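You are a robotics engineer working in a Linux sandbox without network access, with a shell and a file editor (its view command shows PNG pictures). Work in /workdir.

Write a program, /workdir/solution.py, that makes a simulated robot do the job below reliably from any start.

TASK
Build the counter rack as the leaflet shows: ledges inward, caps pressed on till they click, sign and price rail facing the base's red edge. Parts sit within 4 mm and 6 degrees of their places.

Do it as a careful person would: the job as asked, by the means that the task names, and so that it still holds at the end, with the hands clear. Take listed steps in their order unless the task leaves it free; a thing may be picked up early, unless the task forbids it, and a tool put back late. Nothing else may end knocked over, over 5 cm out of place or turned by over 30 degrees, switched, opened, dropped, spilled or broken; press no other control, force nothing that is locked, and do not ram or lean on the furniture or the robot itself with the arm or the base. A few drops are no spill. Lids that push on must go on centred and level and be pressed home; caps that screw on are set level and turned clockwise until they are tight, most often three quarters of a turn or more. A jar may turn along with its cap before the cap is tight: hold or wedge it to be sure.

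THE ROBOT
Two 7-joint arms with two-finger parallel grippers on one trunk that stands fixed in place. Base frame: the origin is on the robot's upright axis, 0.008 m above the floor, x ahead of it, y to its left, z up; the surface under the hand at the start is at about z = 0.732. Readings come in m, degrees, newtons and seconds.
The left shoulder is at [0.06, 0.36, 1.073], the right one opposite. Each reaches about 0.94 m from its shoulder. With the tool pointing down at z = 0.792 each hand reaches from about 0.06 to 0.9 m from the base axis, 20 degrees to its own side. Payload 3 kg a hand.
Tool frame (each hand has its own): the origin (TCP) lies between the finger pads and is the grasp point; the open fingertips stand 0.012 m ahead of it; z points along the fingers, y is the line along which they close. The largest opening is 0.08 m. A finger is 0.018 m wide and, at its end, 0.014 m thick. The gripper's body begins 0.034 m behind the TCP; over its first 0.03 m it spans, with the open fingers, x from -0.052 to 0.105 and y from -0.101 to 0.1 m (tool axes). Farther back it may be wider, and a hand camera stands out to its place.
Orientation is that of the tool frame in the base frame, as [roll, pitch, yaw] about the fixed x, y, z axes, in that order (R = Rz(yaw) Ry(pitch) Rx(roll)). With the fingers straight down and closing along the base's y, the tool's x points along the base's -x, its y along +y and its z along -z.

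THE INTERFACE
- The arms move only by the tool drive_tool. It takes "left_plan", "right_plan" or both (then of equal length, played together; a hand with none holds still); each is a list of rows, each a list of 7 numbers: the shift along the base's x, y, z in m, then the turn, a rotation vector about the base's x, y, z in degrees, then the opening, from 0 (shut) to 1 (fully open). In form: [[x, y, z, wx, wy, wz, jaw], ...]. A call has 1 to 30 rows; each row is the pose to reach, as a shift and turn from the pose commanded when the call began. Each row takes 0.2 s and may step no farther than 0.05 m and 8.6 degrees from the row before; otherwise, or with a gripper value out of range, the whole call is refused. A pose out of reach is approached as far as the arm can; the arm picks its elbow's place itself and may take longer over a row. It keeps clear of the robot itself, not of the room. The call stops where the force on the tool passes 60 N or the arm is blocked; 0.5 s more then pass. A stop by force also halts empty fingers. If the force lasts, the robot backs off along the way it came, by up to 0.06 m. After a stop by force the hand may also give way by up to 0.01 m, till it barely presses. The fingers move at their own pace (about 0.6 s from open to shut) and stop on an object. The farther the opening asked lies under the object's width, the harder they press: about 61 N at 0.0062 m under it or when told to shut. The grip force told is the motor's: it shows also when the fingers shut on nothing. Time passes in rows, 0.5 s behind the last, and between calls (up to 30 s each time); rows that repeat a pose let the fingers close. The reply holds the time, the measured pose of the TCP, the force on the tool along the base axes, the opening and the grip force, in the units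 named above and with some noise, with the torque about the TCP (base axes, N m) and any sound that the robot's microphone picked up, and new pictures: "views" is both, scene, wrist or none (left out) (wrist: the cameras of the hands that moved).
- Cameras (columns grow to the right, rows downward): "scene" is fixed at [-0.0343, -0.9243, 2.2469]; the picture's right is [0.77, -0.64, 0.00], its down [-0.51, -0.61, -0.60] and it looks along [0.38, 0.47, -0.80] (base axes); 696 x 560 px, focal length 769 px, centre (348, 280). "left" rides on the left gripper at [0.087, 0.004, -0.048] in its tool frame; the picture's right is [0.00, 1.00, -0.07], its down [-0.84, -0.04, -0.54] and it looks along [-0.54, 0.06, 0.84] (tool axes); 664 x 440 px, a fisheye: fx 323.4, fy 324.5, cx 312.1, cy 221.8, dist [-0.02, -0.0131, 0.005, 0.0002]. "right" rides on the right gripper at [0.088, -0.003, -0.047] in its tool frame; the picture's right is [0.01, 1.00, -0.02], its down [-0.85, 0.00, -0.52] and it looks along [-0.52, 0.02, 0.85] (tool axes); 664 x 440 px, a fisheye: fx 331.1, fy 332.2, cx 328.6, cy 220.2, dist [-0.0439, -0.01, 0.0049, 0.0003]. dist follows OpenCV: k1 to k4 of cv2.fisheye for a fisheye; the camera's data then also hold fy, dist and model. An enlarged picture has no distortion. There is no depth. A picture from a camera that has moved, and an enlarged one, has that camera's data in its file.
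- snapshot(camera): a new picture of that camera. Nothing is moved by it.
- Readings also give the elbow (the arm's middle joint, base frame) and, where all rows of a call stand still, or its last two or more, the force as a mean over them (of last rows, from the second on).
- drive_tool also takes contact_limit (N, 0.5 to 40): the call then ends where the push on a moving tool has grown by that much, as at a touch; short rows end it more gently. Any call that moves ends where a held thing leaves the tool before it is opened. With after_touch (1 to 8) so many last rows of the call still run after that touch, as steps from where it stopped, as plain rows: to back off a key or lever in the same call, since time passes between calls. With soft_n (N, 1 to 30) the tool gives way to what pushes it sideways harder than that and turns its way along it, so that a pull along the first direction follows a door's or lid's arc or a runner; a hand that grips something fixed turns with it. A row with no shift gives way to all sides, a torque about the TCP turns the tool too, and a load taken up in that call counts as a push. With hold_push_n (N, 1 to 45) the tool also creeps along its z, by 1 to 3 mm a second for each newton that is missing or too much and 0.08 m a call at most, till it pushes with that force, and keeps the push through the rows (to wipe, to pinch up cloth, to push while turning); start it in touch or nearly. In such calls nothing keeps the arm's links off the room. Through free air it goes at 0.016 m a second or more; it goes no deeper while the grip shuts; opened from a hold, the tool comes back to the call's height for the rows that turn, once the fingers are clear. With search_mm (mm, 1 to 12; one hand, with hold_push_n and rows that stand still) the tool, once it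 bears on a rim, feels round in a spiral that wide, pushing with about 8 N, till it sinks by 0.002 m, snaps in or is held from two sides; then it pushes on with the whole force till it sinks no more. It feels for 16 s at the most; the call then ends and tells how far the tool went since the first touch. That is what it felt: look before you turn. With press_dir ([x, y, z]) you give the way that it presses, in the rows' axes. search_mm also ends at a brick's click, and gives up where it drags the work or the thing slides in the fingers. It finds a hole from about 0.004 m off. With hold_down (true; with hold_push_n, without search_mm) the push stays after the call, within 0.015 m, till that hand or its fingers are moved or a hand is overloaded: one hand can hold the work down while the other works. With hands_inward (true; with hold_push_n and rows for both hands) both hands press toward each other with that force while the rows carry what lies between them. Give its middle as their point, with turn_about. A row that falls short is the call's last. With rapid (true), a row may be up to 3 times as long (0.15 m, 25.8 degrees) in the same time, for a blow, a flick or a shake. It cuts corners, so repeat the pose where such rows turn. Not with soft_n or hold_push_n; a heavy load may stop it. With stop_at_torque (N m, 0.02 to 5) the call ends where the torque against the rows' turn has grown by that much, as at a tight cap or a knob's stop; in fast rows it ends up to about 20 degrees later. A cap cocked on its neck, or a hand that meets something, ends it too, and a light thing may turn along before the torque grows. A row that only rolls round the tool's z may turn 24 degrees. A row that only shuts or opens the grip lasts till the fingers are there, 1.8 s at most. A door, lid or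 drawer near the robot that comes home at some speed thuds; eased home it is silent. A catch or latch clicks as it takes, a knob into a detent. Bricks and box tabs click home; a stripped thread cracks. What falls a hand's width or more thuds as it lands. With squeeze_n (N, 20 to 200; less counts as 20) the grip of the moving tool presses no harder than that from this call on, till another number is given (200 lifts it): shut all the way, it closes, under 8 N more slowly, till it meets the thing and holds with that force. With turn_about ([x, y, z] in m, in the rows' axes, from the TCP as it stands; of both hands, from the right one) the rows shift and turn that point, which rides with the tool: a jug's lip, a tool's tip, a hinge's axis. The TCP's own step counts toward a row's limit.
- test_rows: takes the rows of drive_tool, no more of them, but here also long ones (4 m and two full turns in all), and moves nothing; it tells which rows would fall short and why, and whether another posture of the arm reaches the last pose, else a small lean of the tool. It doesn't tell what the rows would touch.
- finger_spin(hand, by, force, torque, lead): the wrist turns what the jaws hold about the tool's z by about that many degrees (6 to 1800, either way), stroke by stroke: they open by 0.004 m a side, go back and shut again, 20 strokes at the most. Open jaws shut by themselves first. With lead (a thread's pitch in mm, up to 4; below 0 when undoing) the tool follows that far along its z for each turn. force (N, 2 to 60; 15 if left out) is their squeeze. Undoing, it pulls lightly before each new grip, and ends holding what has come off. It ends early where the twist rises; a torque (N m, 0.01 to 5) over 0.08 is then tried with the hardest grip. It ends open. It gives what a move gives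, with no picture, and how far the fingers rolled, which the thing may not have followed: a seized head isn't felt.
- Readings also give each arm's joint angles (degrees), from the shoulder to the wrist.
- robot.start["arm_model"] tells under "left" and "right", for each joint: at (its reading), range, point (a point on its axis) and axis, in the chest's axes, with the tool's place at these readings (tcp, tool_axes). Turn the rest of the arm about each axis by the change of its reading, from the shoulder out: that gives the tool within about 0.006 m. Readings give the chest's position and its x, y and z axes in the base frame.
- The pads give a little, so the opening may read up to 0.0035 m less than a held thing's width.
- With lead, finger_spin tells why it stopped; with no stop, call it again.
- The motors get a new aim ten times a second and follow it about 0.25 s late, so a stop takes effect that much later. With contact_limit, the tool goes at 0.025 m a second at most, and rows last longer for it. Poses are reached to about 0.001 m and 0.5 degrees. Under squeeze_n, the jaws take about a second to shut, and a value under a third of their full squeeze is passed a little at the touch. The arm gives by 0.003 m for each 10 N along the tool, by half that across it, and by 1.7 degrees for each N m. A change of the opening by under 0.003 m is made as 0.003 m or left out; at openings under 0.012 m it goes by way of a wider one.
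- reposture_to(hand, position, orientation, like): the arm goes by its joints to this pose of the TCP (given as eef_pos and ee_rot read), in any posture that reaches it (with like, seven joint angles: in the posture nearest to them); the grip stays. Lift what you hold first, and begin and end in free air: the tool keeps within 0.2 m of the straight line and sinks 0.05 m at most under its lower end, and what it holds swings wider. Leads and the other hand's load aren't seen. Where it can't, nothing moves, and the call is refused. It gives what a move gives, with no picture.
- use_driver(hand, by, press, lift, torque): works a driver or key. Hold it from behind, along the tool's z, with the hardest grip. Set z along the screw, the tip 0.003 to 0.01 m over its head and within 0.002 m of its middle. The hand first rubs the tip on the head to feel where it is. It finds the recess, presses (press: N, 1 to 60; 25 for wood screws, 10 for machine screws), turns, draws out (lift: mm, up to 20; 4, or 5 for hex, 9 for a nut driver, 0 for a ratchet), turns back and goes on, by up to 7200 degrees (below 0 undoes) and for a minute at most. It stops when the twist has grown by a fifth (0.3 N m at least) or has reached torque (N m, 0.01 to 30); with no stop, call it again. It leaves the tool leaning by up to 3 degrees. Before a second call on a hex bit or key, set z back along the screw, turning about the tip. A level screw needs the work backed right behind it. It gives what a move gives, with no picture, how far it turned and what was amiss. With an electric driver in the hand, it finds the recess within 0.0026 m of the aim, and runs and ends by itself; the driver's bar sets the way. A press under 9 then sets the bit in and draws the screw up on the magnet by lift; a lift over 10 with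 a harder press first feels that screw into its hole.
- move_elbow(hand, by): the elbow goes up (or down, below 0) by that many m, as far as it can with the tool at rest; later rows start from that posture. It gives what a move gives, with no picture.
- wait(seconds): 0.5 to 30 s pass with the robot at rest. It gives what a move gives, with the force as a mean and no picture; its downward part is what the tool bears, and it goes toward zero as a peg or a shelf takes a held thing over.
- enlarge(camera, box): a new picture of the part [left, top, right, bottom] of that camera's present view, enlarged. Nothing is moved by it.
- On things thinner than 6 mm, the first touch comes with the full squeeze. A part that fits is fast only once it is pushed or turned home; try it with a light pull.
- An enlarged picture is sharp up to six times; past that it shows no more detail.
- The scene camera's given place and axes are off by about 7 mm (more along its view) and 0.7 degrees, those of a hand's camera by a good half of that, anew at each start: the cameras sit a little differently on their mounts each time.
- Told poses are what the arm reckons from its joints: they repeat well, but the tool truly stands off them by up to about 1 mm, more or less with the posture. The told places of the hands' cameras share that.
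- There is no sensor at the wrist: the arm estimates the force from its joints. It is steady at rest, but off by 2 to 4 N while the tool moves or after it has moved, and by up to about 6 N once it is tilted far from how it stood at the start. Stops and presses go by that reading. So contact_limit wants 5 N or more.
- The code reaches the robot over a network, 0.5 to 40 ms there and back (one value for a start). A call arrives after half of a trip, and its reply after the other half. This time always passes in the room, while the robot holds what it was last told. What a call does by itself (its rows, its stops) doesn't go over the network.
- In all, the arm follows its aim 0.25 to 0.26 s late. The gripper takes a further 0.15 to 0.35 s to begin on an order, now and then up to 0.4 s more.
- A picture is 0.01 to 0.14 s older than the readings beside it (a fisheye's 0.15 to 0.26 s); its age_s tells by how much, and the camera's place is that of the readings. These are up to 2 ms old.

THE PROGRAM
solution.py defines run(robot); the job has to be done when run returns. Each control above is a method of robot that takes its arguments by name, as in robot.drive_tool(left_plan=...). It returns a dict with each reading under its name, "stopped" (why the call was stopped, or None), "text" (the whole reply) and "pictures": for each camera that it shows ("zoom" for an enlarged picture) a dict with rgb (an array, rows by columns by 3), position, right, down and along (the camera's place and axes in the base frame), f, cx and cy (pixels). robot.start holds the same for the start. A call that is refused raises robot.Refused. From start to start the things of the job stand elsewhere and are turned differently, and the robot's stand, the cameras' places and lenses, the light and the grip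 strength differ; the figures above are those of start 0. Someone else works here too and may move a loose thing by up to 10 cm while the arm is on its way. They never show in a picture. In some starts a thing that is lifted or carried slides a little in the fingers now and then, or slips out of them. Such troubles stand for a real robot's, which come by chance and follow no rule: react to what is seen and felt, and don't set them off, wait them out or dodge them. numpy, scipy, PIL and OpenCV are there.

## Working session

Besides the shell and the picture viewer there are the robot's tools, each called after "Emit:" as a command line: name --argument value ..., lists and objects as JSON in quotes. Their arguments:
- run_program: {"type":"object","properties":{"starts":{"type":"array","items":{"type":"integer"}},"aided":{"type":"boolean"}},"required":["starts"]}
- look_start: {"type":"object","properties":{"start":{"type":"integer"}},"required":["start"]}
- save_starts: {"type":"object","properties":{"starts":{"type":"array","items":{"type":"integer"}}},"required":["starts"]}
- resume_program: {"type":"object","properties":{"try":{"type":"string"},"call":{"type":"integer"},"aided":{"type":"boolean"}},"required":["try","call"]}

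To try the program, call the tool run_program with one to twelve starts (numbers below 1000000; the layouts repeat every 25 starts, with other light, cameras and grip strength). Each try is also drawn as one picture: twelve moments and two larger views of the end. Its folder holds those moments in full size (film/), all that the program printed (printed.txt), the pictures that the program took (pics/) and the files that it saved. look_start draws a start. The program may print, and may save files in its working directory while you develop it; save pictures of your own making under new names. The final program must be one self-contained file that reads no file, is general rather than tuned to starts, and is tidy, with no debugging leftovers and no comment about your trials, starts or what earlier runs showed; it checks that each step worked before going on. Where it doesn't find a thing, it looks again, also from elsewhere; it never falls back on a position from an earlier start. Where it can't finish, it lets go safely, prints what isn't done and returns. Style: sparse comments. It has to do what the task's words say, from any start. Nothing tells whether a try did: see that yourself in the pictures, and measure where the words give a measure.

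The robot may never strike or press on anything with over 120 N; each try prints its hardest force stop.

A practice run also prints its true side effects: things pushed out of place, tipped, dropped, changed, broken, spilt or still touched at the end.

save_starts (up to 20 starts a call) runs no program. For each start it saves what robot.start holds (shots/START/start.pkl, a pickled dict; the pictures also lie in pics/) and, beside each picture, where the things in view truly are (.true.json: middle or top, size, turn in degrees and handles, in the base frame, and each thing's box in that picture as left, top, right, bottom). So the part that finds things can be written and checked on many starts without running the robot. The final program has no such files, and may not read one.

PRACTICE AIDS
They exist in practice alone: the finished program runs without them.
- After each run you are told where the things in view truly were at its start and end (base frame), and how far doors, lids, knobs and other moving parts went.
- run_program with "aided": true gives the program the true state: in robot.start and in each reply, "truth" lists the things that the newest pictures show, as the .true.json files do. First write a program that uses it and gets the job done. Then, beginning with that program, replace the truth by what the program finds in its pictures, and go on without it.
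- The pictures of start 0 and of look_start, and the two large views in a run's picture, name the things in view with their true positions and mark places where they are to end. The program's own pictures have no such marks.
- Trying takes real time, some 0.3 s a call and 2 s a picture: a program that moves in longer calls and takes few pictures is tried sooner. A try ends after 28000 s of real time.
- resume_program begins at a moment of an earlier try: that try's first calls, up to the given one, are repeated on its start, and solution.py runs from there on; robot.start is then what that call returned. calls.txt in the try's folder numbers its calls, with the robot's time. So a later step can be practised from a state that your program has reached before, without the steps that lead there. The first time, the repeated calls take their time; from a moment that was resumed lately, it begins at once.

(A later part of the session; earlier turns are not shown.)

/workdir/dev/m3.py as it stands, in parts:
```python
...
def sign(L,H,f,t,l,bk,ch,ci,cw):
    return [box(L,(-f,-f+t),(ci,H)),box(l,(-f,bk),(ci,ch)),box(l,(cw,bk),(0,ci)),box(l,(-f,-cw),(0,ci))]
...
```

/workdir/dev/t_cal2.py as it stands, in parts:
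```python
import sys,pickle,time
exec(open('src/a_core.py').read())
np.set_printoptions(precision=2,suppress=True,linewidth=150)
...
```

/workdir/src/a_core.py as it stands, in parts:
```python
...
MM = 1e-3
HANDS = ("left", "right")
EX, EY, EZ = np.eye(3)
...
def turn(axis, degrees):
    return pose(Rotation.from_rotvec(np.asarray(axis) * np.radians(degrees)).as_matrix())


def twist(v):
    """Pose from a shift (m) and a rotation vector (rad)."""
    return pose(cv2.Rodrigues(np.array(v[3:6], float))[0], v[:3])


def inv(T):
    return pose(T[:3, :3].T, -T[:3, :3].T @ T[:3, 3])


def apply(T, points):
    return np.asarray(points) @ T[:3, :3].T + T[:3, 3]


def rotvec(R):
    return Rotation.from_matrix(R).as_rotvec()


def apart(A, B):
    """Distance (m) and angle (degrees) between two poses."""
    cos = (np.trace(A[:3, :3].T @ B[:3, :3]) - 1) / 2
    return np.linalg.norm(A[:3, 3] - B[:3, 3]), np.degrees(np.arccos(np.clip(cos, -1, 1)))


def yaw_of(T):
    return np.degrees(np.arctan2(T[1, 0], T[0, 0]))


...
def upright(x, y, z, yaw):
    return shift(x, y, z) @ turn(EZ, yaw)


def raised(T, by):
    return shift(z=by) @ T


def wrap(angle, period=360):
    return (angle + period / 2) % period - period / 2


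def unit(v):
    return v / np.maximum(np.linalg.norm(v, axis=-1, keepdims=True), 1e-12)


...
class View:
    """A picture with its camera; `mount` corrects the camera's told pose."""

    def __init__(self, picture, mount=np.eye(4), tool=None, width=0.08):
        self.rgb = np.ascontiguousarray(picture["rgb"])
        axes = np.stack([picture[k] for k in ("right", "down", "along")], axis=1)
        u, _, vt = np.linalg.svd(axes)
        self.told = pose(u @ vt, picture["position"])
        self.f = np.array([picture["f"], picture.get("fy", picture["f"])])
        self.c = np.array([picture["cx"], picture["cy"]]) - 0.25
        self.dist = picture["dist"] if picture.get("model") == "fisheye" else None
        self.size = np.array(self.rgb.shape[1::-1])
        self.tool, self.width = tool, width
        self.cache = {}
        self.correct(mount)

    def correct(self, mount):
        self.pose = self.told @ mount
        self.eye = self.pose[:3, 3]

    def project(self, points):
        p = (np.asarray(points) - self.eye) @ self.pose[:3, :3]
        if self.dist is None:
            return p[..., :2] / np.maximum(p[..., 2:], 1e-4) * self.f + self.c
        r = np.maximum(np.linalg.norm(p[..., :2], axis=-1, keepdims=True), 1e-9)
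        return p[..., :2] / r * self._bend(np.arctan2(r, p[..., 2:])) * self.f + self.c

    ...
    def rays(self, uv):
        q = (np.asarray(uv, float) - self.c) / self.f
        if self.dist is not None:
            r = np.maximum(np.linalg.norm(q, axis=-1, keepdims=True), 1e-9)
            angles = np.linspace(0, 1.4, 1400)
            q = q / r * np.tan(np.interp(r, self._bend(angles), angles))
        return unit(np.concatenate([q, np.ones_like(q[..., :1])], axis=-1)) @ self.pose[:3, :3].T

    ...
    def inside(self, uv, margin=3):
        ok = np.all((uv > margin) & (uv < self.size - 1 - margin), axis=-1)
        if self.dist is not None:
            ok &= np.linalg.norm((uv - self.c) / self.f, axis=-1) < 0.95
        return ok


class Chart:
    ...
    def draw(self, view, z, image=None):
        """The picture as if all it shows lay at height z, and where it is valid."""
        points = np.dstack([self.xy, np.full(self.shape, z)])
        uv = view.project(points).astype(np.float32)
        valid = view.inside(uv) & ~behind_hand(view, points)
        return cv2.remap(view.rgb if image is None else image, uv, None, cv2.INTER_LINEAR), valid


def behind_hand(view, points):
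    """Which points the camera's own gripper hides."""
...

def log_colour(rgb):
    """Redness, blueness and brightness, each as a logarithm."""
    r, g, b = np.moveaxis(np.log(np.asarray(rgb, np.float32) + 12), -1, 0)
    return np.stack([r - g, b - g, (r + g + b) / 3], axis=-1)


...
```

```bash
cd /workdir; R=$(ls -d runs/*|tail -1); head -18 $R/printed.txt | cut -c1-520
```

```text
left [0.5 0.4 1.1] err [-0.5  0.2 -0.1] [-0.1 -0.2 -0.1] [0.6, -19.8, -5.4, 135.3, -1.9, 64.3, -3.8] [2.4, 2.9, -2.3]
right [ 0.7361 -0.0411  0.9   ] err [-0.1 -0.6 -0.8] [ 0.24  0.21 -0.15] [18.6, 47.0, 9.4, 73.8, -7.6, 59.8, 6.7] [0.7, -1.5, -1.5]
right [ 0.7361 -0.0411  0.776 ] err [ 0.5 -0.1  0.1] [ 0.32  0.02 -0.15] [19.5, 59.0, 8.0, 71.3, -8.6, 50.1, 7.1] [-0.7, -1.9, -0.2]
{'stopped': None, 'time_s': 5.2, 'right_eef_pos': [0.7366, -0.0412, 0.7761], 'right_ee_rot': [179.7, 0.1, -157.9], 'right_contact_force': [-0.7, -1.9, -0.2], 'right_moment': [0.25, -0.21, 0.08], 'right_gripper_width': 0.044, 'right_finger_force': 0.0, 'right_joint angles': [19.5, 59.0, 8.0, 71.3, -8.6, 50.1, 7.1], 'right_elbow': [0.351, -0.2451, 1.1659], "right joints allow a turn about the tool's z of": [130.0, -230.0]} ['time_s: 5.2', "right joints allow a turn about the tool's z of: [130.0, -230.0]"]
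right [ 0.7361 -0.0411  0.776 ] err [-0.3 -0.3 -0.6] [ 0.19  0.08 -0.05] [19.6, 58.9, 8.0, 71.6, -8.7, 50.0, 7.2] [-1.2, -2.1, 0.4]
{'stopped': None, 'time_s': 6.8, 'right_eef_pos': [0.7358, -0.0414, 0.7754], 'right_ee_rot': [179.8, 0.0, -157.8], 'right_contact_force': [-1.2, -2.1, 0.4], 'right_mean force': [-0.48, -1.71, 0.35], 'right_moment': [0.25, 0.05, 0.04], 'right_gripper_width': 0.0259, 'right_finger_force': 24.3, 'right_joint angles': [19.6, 58.9, 8.0, 71.6, -8.7, 50.0, 7.2], 'right_elbow': [0.351, -0.2438, 1.1659], "right joints allow a turn about the tool's z of": [130.0, -230.0]} ['time_s: 6.8', "right joints allow a turn about the 
{'stopped': None, 'time_s': 8.3, 'right_eef_pos': [0.7358, -0.0414, 0.7754], 'right_ee_rot': [179.9, 0.0, -157.8], 'right_contact_force': [1.1, -1.0, 0.5], 'right_mean force': [0.39, -1.09, 0.49], 'right_moment': [0.27, 0.19, 0.1], 'right_gripper_width': 0.0259, 'right_finger_force': 23.9, 'right_joint angles': [19.6, 58.9, 7.9, 71.6, -8.8, 50.1, 7.2], 'right_elbow': [0.351, -0.2438, 1.1659]} ['time_s: 8.3']
right [ 0.7361 -0.0411  0.778 ] err [-0.4 -0.3 -2.6] [ 0.09  0.04 -0.05] [19.6, 58.9, 7.9, 71.6, -8.8, 50.1, 7.2] [1.1, -0.3, -2.3]
[1.5, -0.5, -1.2] [0.14, 0.25, 0.06]
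SHORT ['time_s: 10.8', "right joints allow a turn about the tool's z of: [130.0, -230.0]"] ['stopped', 'text', 'time_s', "right joints allow a turn about the tool's z of", 'truth', 'pictures']
right [ 0.7361 -0.0411  0.781 ] err [-1.  -0.3 -5.6] [ 0.    0.   -0.15] [19.6, 58.7, 7.9, 71.9, -8.8, 49.9, 7.3] [0.8, -0.3, -9.7]
[0.1, -1.8, -7.1] [-0.09, -0.01, 0.14]
right [ 0.7361 -0.0411  0.786 ] err [ 0.5  0.5 -0.6] [-1.43  0.06  0.16] [20.4, 58.3, 7.3, 70.8, -9.4, 52.2, 7.7] [0.4, 1.7, -18.6]
[0.5, 1.8, -17.8] [-0.58, 0.03, 0.22]
right [ 0.7361 -0.0411  0.777 ] err [ 1.1 -0.7  1.9] [ 0.17 -0.15  0.35] [19.4, 58.6, 8.0, 71.7, -8.8, 50.1, 6.7] [0.9, -2.2, -12.5]
right [ 0.7331 -0.0411  0.777 ] err [ 1.  -0.2  1.2] [ 0.04 -0.09 -0.15] [19.7, 58.1, 7.9, 72.6, -8.7, 49.7, 7.4] [2.5, -2.5, -12.5]
[0.32, 0.16, -0.15]
right [ 0.7161 -0.0411  0.777 ] err [1.1 0.1 0.7] [-0.41 -0.06 -0.85] [20.2, 55.2, 7.6, 78.1, -9.0, 47.4, 9.2] [3.4, -1.4, -13.9]
```

```bash
cd /workdir
cat > src/c_arm.py <<'E'


# ---------------------------------------------------------------- arms

DOWN = pose(np.diag([-1.0, 1.0, -1.0]))


def tool_pose(at, yaw=0.0, pitch=0.0, roll=0.0):
    """Fingers down and the camera toward the robot at zero; pitch lifts the camera's side."""
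    return upright(*at, yaw) @ DOWN @ turn(EY, pitch) @ turn(EX, roll)


def lean_and_yaw(T):
    axis = np.cross(-EZ, T[:3, 2])
    lean = unit(axis) * np.arctan2(np.linalg.norm(axis), -T[2, 2])
    return lean, yaw_of(twist([0, 0, 0, *-lean]) @ T @ DOWN)


class Arm:
    def __init__(self, robot, hand):
        self.robot, self.hand = robot, hand
        start = robot.start
        model = start["arm_model"][hand]
        chest = pose(np.transpose(start["chest axes"]), start["chest position"])
        self.points, self.axes = apply(chest, model["point"]), np.array(model["axis"]) @ chest[:3, :3].T
        self.rest, self.spin_range = np.array(model["at"]), model["range"][6]
        self.offsets, self.mount = np.zeros(7), np.eye(4)
        self.held, self.heard = None, ""
        self.read(start)
        self.aim, self.jaw = self.pose, self.width
        self.shoulder, elbow, wrist = self.points[[0, 3, 5]]
        self.upper, self.fore = np.linalg.norm(elbow - self.shoulder), np.linalg.norm(wrist - elbow)
        self.droop = np.arccos(abs(unit(wrist - elbow) @ self.axes[4]))
        wrist = apply(inv(self.pose), wrist)
        self.crank, self.neck = np.hypot(*wrist[:2]), -wrist[2]
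        self.sense = np.sign(self.axes[6] @ self.pose[:3, 2])
        self.side = np.sign(self.shoulder[1])
        self.lens = View(start["pictures"][hand])
        self.bracket = inv(self.pose) @ self.lens.told

    def read(self, reply):
        def own(name):
            return np.array(reply[f"{self.hand}_{name}"], float)

        told = pose(Rotation.from_euler("xyz", own("ee_rot"), degrees=True).as_matrix(), own("eef_pos"))
        self.force, self.width = own("contact_force"), float(own("gripper_width"))
        T, self.screws = np.eye(4), np.zeros((7, 6))
        for k, angle in enumerate(own("joint angles") - self.rest):
            axis = T[:3, :3] @ self.axes[k]
            self.screws[k] = *np.cross(apply(T, self.points[k]), axis), *axis
            T = T @ pose(at=self.points[k]) @ turn(self.axes[k], angle) @ pose(at=-self.points[k])
        self.told = told
        self.heard += reply["text"]

    @property
    def pose(self):
        return twist(self.offsets @ self.screws) @ self.told

    @property
    def camera(self):
        return self.bracket @ self.mount

    def posture(self, poses):
        """Elbow, wrist, spare reach (m), bend of the wrist and last joint's angle, with the elbow up."""
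        poses = np.reshape(poses, (-1, 4, 4))
        z = poses[:, :3, 2]
        flange = poses[:, :3, 3] - self.neck * z
        forearm = unit(unit(flange - self.shoulder) - 0.4 * EZ)
        for _ in range(4):
            back = -unit(forearm - (forearm * z).sum(1, keepdims=True) * z)
            wrist = flange + self.crank * back
            span = np.linalg.norm(wrist - self.shoulder, axis=1, keepdims=True)
            out = (wrist - self.shoulder) / span
            up = unit(EZ - out[:, 2:] * out)
            rise = np.arccos(np.clip((self.fore ** 2 + span ** 2 - self.upper ** 2) / (2 * self.fore * span), -1, 1))
            elbow = wrist - self.fore * (np.cos(rise) * out - np.sin(rise) * up)
            forearm = np.cos(rise + self.droop) * out - np.sin(rise + self.droop) * up
        bend = np.degrees(np.arccos(np.clip((forearm * z).sum(1), -1, 1)))
        x = poses[:, :3, 0]
        spin = self.sense * np.degrees(np.arctan2((np.cross(back, x) * z).sum(1), (back * x).sum(1)))
        middle = np.mean(self.spin_range)
        return elbow, wrist, self.upper + self.fore - span[:, 0], bend, middle + wrap(spin - middle)

    def strain(self, poses):
        """0 for a comfortable pose, 1 at the limit of what the arm can do."""
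        _, _, spare, bend, spin = self.posture(poses)
        room = np.minimum(spin - self.spin_range[0], self.spin_range[1] - spin)
        return np.max([0 * spare, (0.04 - spare) / 0.034, (spare - 0.38) / 0.06, (32 - bend) / 18,
                       (bend - 120) / 35, (28 - room) / 20], axis=0)

    def between(self, A, B, step=0.035, angle=7.5):
        """Poses from A (left out) to B, turning the way round that the last joint allows."""
        (lean_a, yaw_a), (lean_b, yaw_b) = lean_and_yaw(A), lean_and_yaw(B)
        spun = -self.sense * np.diff(self.posture([A, B])[4])[0]
        yaw = spun + wrap(yaw_b - yaw_a - spun)
        turned = abs(yaw) + np.degrees(np.linalg.norm(lean_b - lean_a))
        n = max(1, int(np.ceil(max(apart(A, B)[0] / step, turned / angle))))
        return [twist([*(A[:3, 3] + k * (B - A)[:3, 3]), *(lean_a + k * (lean_b - lean_a))])
                @ turn(EZ, yaw_a + k * yaw) @ DOWN for k in np.arange(1, n + 1) / n]

    def drive(self, poses, **options):
        """Plays the poses as rows; returns why the arm stopped short, or None."""
        for first in range(0, len(poses), 30):
            part = poses[first:first + 30]
            rows = [[*(T - self.aim)[:3, 3], *np.degrees(rotvec(T[:3, :3] @ self.aim[:3, :3].T)),
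                     np.clip(self.jaw / 0.08, 0, 1)] for T in part]
            reply = self.robot.drive_tool(**{f"{self.hand}_plan": np.array(rows).tolist()}, **options)
            self.read(reply)
            stopped = reply["stopped"] or ("out of reach" if "out of reach" in reply["text"] else None)
            self.aim = self.pose if stopped else part[-1]
            if stopped:
                return stopped
        return None

    def go(self, *goals, step=0.035, angle=7.5, **options):
        legs = zip((self.aim, *goals), goals)
        return self.drive([T for A, B in legs for T in self.between(A, B, step, angle)], **options)

    def trim(self, within=0.25 * MM, lever=0.05):
        """Takes out what the arm is off its aim; lever is how far from the TCP that matters."""
        goal = self.aim
        for _ in range(3):
            distance, angle = apart(self.pose, goal)
            if max(distance, np.radians(angle - 0.08) * lever) < within:
                break
            self.aim = self.pose
            stopped = self.go(goal)
            if stopped:
                return stopped
        return None

    def set_jaw(self, width, **options):
        self.jaw = width
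        return self.drive([self.aim], **options)

    def rest_for(self, seconds=0.5):
        self.read(self.robot.wait(seconds=seconds))

    def viewpoint(self, target, distance, yaw=0.0, pitch=0.0, roll=0.0):
        """Tool pose from which the camera looks at the target."""
        T = tool_pose((0, 0, 0), yaw, pitch, roll)
        return pose(at=target - apply(T @ self.camera, distance * EZ)) @ T

    def look(self, points=None, size=300, margin=12):
        """An enlarged picture round the points, or of the middle of the camera's view."""
        lens = self.lens
        lens.told = self.pose @ self.bracket
        lens.correct(self.mount)
        low, high = lens.c - size / 2, lens.c + size / 2
        if points is not None:
            uv = np.clip(lens.project(points), lens.c - 235, lens.c + 235)
            low, high = uv.min(0) - margin, uv.max(0) + margin
            grow = np.maximum(70 - (high - low), 0) / 2
            low, high = low - grow, high + grow
        low, high = np.clip(low, 0, lens.size - 40), np.clip(high, 40, lens.size)
        reply = self.robot.enlarge(camera=self.hand, box=[int(k) for k in (*low, *high)])
        view = View(reply["pictures"]["zoom"], self.pose, self.width, self.screws)
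        view.correct(self.mount, self.offsets)
        return view
E
python3 - <<'E'
s=open('src/a_core.py').read()
s=s.replace('''    """A picture with its camera; `mount` corrects the camera's told pose."""

    def __init__(self, picture, mount=np.eye(4), tool=None, width=0.08):''','''    """A picture with its camera, and the state of the hand that carried the camera."""

    def __init__(self, picture, tool=None, width=0.08, screws=np.zeros((7, 6))):''')
s=s.replace('''        self.tool, self.width = tool, width
        self.cache = {}
        self.correct(mount)

    def correct(self, mount):
        self.pose = self.told @ mount
''','''        self.tool, self.width, self.screws = tool, width, screws
        self.cache = {}
        self.correct(np.eye(4))

    def correct(self, mount, offsets=np.zeros(7)):
        self.pose = twist(offsets @ self.screws) @ self.told @ mount
''')
s=s.replace('''        valid = view.inside(uv) & ~behind_hand(view, points)
''','''        valid = cv2.remap(clear_part(view), uv / 4, None, cv2.INTER_LINEAR) == 255
''')
s=s.replace('''def log_colour(''','''def clear_part(view):
    """Where the gripper leaves the picture free, at a quarter of its size."""
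    if "clear" not in view.cache:
        uv = 4 * np.stack(np.indices(view.size[::-1] // 4)[::-1], axis=-1)
        clear = view.inside(uv, 0) & ~behind_hand(view, view.eye + view.rays(uv))
        view.cache["clear"] = clear.astype(np.uint8) * 255
    return view.cache["clear"]


def log_colour(''')
open('src/a_core.py','w').write(s)
E
cat > dev/e4.py <<'E'

import pickle,time
def run(robot):
    np.set_printoptions(precision=2,suppress=True,linewidth=170)
    A={h:Arm(robot,h) for h in HANDS}; log=[]; t0=time.time()
    def park(a): a.go(tool_pose((.38,a.side*.52,1.08)))
    park(A['left'])
    for h in ('right','left'):
        a=A[h];s=a.side
        for x,y,d,yaw,pitch,roll in [(.70,.52,.45,0,15,0),(.78,.36,.45,0,0,0),(.70,.22,.48,0,20,0),(.72,-.02,.45,-s*20,8,0),(.62,.10,.34,-s*90,25,0),(.60,.22,.36,-s*170,25,0),(.64,.30,.42,-s*90,0,0),(.66,.2,.40,0,15,25),(.66,.2,.40,0,15,-25),(.62,.30,.36,s*70,15,0),(.74,.3,.48,0,-12,0)]:
            T=a.viewpoint(np.array([x,s*y,.74]),d,yaw,pitch,roll)
            st=a.go(T);a.rest_for()
            v=a.look(size=340);v.hand=h;log.append(v)
            e,w,sp,b,spin=a.posture(T);r=robot.wait(seconds=.5)
            print(h,T[:3,3],st,a.strain(T),sp,b,spin,r[h+'_joint angles'],e,r[h+'_elbow'])
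        if h=='right':
            T=tool_pose((.62,-.1,1.0),90,10)
            def err(): D=a.pose@inv(a.aim);return np.r_[(a.pose-a.aim)[:3,3]*1e3,np.degrees(rotvec(D[:3,:3]))]
            for T in (tool_pose((.62,-.1,1.0),90,10),tool_pose((.70,.05,1.0),0,0)):
                a.go(T);print('arrive',err())
                for k in range(3):
                    g=a.aim;a.aim=a.pose;a.go(g);print(' trim',err())
                for k in range(4):
                    a.go(raised(a.aim,-.005));print(' down',err())
                for k in range(4):
                    g=a.aim;a.aim=a.pose;a.go(raised(g,-.003));print(' down+trim',err())
                for k in range(3): a.rest_for();print(' rest',err())
        park(a)
    log.append(View(robot.snapshot(camera='scene')['pictures']['scene']));log[-1].hand='scene'
    pickle.dump([v.__dict__ for v in log],open('views.pkl','wb'))
    print(time.time()-t0, ' '*2100)
E
cat src/a_core.py src/c_arm.py dev/e4.py > solution.py
```

```text
(no output)
```

Emit:
run_program --starts '[1]' --aided true

```text
start 1: the program ran to its end; ended at 151 s after 122 calls; force stops 0; side effects: none; picture: runs/007_start1/film.png
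truly, at the start (base frame, m): shelf board middle [0.671, 0.491, 0.763], turned 7.0 degrees; yellow header sign middle [0.936, 0.374, 0.796], turned 70.0 degrees; green price rail middle [0.89, 0.391, 0.777], turned 70.0 degrees; shelf board middle [0.641, 0.312, 0.763], turned 6.0 degrees; counter rack base middle [0.756, 0.088, 0.767], turned -68.0 degrees; long beam middle [0.624, 0.005, 0.758], turned -85.0 degrees; long beam middle [0.556, 0.02, 0.758], turned -85.0 degrees; short beam middle [0.815, -0.075, 0.758], turned 9.0 degrees; short beam middle [0.805, -0.118, 0.758], turned 2.0 degrees; short beam middle [0.823, -0.171, 0.758], turned 5.0 degrees; long beam middle [0.661, -0.244, 0.758], turned -93.0 degrees; long beam middle [0.606, -0.217, 0.758], turned -77.0 degrees; short beam middle [0.83, -0.216, 0.758], turned 23.0 degrees; rack post middle [0.846, -0.262, 0.843], turned 117.0 degrees; rack post middle [0.799, -0.286, 0.843], turned 27.0 degrees; rack post middle [0.881, -0.311, 0.843], turned 27.0 degrees
truly, at the end (base frame, m): shelf board middle [0.671, 0.491, 0.763], turned 7.0 degrees; yellow header sign middle [0.936, 0.374, 0.796], turned 70.0 degrees; green price rail middle [0.89, 0.391, 0.777], turned 70.0 degrees; shelf board middle [0.641, 0.312, 0.763], turned 6.0 degrees; counter rack base middle [0.756, 0.088, 0.767], turned -68.0 degrees; long beam middle [0.624, 0.005, 0.758], turned -85.0 degrees; long beam middle [0.556, 0.02, 0.758], turned -85.0 degrees; short beam middle [0.815, -0.075, 0.758], turned 9.0 degrees; short beam middle [0.805, -0.118, 0.758], turned 2.0 degrees; short beam middle [0.823, -0.171, 0.758], turned 5.0 degrees; long beam middle [0.661, -0.244, 0.758], turned -93.0 degrees; long beam middle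 [0.606, -0.217, 0.758], turned -77.0 degrees; short beam middle [0.83, -0.216, 0.758], turned 23.0 degrees; rack post middle [0.846, -0.262, 0.843], turned 117.0 degrees; rack post middle [0.799, -0.286, 0.843], turned 27.0 degrees; rack post middle [0.881, -0.311, 0.843], turned 27.0 degrees
] [32.46] [26.6, 28.3, 8.3, 86.1, -16.4, 92.4, 34.7] [[0.25 0.24 1.31]] [0.253, 0.2502, 1.313]
left [0.61 0.25 1.  ] None [0.] [0.21] [58.09] [67.91] [10.1, 8.7, -2.5, 117.6, 17.7, 58.1, 67.6] [[0.19 0.34 1.37]] [0.1881, 0.3411, 1.3729]
left [0.48 0.29 1.03] None [0.1] [0.39] [38.58] [12.85] [13.5, -22.8, -3.3, 152.4, -5.3, 38.7, 14.0] [[0.01 0.37 1.4 ]] [0.016, 0.3762, 1.3959]
80.40805625915527
```

```bash
cd /workdir; R=$(ls -d runs/*|tail -1); cat $R/printed.txt | cut -c1-180 | sed 's/  */ /g'
```

```text
right [ 0.64 -0.52 1.1 ] None [0.] [0.09] [89.25] [-13.69] [-6.8, 19.0, -8.8, 86.5, -1.1, 89.1, -15.5] [[ 0.23 -0.4 1.35]] [0.2369, -0.394, 1.3452]
right [ 0.63 -0.36 1.07] None [0.] [0.19] [63.01] [-0.12] [2.1, 4.0, -2.4, 113.0, 0.1, 63.0, -0.1] [[ 0.16 -0.36 1.38]] [0.165, -0.36, 1.3819]
right [ 0.67 -0.22 1.13] None [0.] [0.04] [104.07] [11.72] [9.2, 27.9, 3.1, 67.7, 2.8, 103.9, 12.5] [[ 0.28 -0.32 1.31]] [0.277, -0.3201, 1.314]
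right [ 0.63 -0.02 1.09] None [0.] [0.07] [83.87] [10.61] [22.6, 26.0, 10.8, 78.3, -2.9, 83.9, 13.1] [[ 0.24 -0.25 1.32]] [0.2489, -0.265, 1.3222]
right [ 0.62 -0.08 1. ] None [0.] [0.12] [76.11] [-49.43] [20.7, 26.3, 14.3, 92.9, -27.3, 78.1, -46.0] [[ 0.24 -0.25 1.32]] [0.2509, -0.2661, 1.3211]
right [ 0.58 -0.22 1.02] None [0.43] [0.32] [24.19] [-131.07] [3.2, -4.6, 12.4, 139.9, -24.9, 23.7, -133.1] [[ 0.12 -0.34 1.39]] [0.1141, -0.3391, 1.3939]
right [ 0.64 -0.43 1.05] None [0.] [0.19] [60.22] [-97.1] [-6.6, 7.7, -0.6, 112.0, 0.0, 60.4, -97.2] [[ 0.18 -0.38 1.38]] [0.183, -0.3751, 1.3751]
right [ 0.61 -0.08 1.03] None [0.] [0.07] [95.81] [30.2] [28.0, 31.6, 5.2, 78.3, -16.1, 96.2, 31.8] [[ 0.26 -0.24 1.3 ]] [0.264, -0.243, 1.2991]
right [ 0.61 -0.32 1.03] None [0.] [0.18] [77.] [-10.33] [-2.9, 12.1, -1.3, 109.0, 24.8, 77.0, -10.4] [[ 0.21 -0.37 1.36]] [0.2072, -0.369, 1.3652]
right [ 0.61 -0.27 1.02] None [0.] [0.21] [60.08] [66.] [7.0, 6.7, -2.1, 118.3, 17.3, 60.1, 65.5] [[ 0.18 -0.35 1.38]] [0.1779, -0.3479, 1.3771]
right [ 0.5 -0.3 1.06] None [0.] [0.36] [42.89] [9.6] [9.5, -21.9, -1.6, 147.2, -3.0, 42.8, 9.9] [[ 0.02 -0.37 1.4 ]] [0.0198, -0.3691, 1.3969]
arrive [-0.5 0. 0.4 -0.2 0.1 0.18]
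 trim [ 0.3 -0.2 -0.6 0.2 -0.2 0.03]
 trim [ 0.2 0. 0.2 0.2 -0.2 0.03]
 trim [ 0.2 0. 0.2 -0.2 0.1 -0.42]
 down [ 0.4 0.3 0.1 -0.2 0.1 -0.42]
 down [ 0.5 0.2 -0.2 -0.2 0.1 -0.42]
 down [ 0.3 0.3 0. -0.2 0.1 -0.42]
 down [ 0.2 -0.1 -0.2 -0.2 0.1 -0.42]
 down+trim [-0.7 0.7 0.4 -0.2 0.1 0.08]
 down+trim [ 0.4 -0.3 -0.5 0.2 -0.2 0.13]
 down+trim [ 0. -0.5 0.3 -0. 0.49 0.11]
 down+trim [ 0. 0. 0.1 0.2 -0.2 0.03]
 rest [ 0.1 -0.1 0. 0.2 -0.2 0.03]
 rest [ 0.1 -0.1 0. 0.2 -0.2 0.03]
 rest [ 0.1 -0.1 0. 0.2 -0.2 0.03]
arrive [-0.2 -0.2 -0.4 -0.1 0.1 -0.4]
 trim [ 0.3 0.7 0.6 -0.1 -0. 0.3]
 trim [-0.1 -0. -0.1 -0.1 0. -0.3]
 trim [-0.4 -0.1 0. 0.1 0. 0.1]
 down [-0.4 -0. -0.6 0.1 -0.1 0.1]
 down [-0.2 0.2 -0.7 0.1 0. 0.1]
 down [-0.2 -0. 0. 0.1 0. 0.1]
 down [-0.3 -0. -0.5 0.2 -0.1 0.1]
 down+trim [-0.2 0.1 0.4 0.2 -0.1 0.1]
 down+trim [ 0.8 -0.4 0.3 -0.3 0.2 0.1]
 down+trim [-0.4 0.4 -0.9 0.1 0. 0.1]
 down+trim [ 0.4 -0.1 0.7 0.2 -0.1 0.1]
 rest [ 0.3 -0.1 0.7 0.1 -0.1 0.1]
 rest [ 0.3 -0.1 0.6 0.1 -0.1 0.1]
 rest [ 0.3 -0.1 0.6 0.1 -0.1 0.1]
left [0.61 0.51 1.09] None [0.] [0.13] [84.66] [-12.85] [-2.9, 13.2, -12.1, 97.0, -1.1, 84.7, -14.6] [[0.21 0.4 1.36]] [0.2102, 0.3849, 1.3619]
left [0.61 0.35 1.05] None [0.] [0.22] [58.91] [1.37] [5.8, 1.2, -4.6, 119.9, 0.1, 59.2, 1.2] [[0.15 0.36 1.39]] [0.1491, 0.3579, 1.387]
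left [0.64 0.21 1.12] None [0.] [0.08] [98.35] [13.14] [12.1, 20.6, 1.3, 80.7, 4.1, 97.9, 13.4] [[0.24 0.32 1.34]] [0.2439, 0.3191, 1.34]
left [0.6 0.01 1.07] None [0.] [0.1] [78.75] [12.07] [24.4, 21.4, 9.7, 87.9, -1.6, 78.9, 14.0] [[0.22 0.26 1.34]] [0.2282, 0.268, 1.3378]
left [0.61 0.1 0.99] None [0.] [0.14] [72.73] [-49.24] [20.6, 22.4, 12.1, 100.1, -26.6, 73.9, -46.5] [[0.23 0.26 1.33]] [0.2361, 0.275, 1.334]
left [0.6 0.23 1.01] None [0.53] [0.3] [22.49] [-133.95] [2.9, -0.9, 10.2, 137.3, -25.7, 22.2, -135.0] [[0.14 0.34 1.39]] [0.1349, 0.342, 1.39]
left [0.63 0.45 1.03] None [0.] [0.21] [56.86] [-99.46] [-7.5, 7.0, -2.0, 116.1, 0.4, 56.7, -99.7] [[0.18 0.38 1.38]] [0.1792, 0.3789, 1.377]
left [0.59 0.3 1.02] None [0.] [0.2] [74.05] [-9.73] [-1.4, 8.6, -0.7, 114.8, 25.5, 74.2, -9.8] [[0.19 0.36 1.37]] [0.189, 0.3639, 1.3729]
left [0.58 0.07 1.01] None [0.] [0.09] [91.67] [32.46] [26.6, 28.3, 8.3, 86.1, -16.4, 92.4, 34.7] [[0.25 0.24 1.31]] [0.253, 0.2502, 1.313]
left [0.61 0.25 1. ] None [0.] [0.21] [58.09] [67.91] [10.1, 8.7, -2.5, 117.6, 17.7, 58.1, 67.6] [[0.19 0.34 1.37]] [0.1881, 0.3411, 1.3729]
left [0.48 0.29 1.03] None [0.1] [0.39] [38.58] [12.85] [13.5, -22.8, -3.3, 152.4, -5.3, 38.7, 14.0] [[0.01 0.37 1.4 ]] [0.016, 0.3762, 1.3959]
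80.40805625915527 
```

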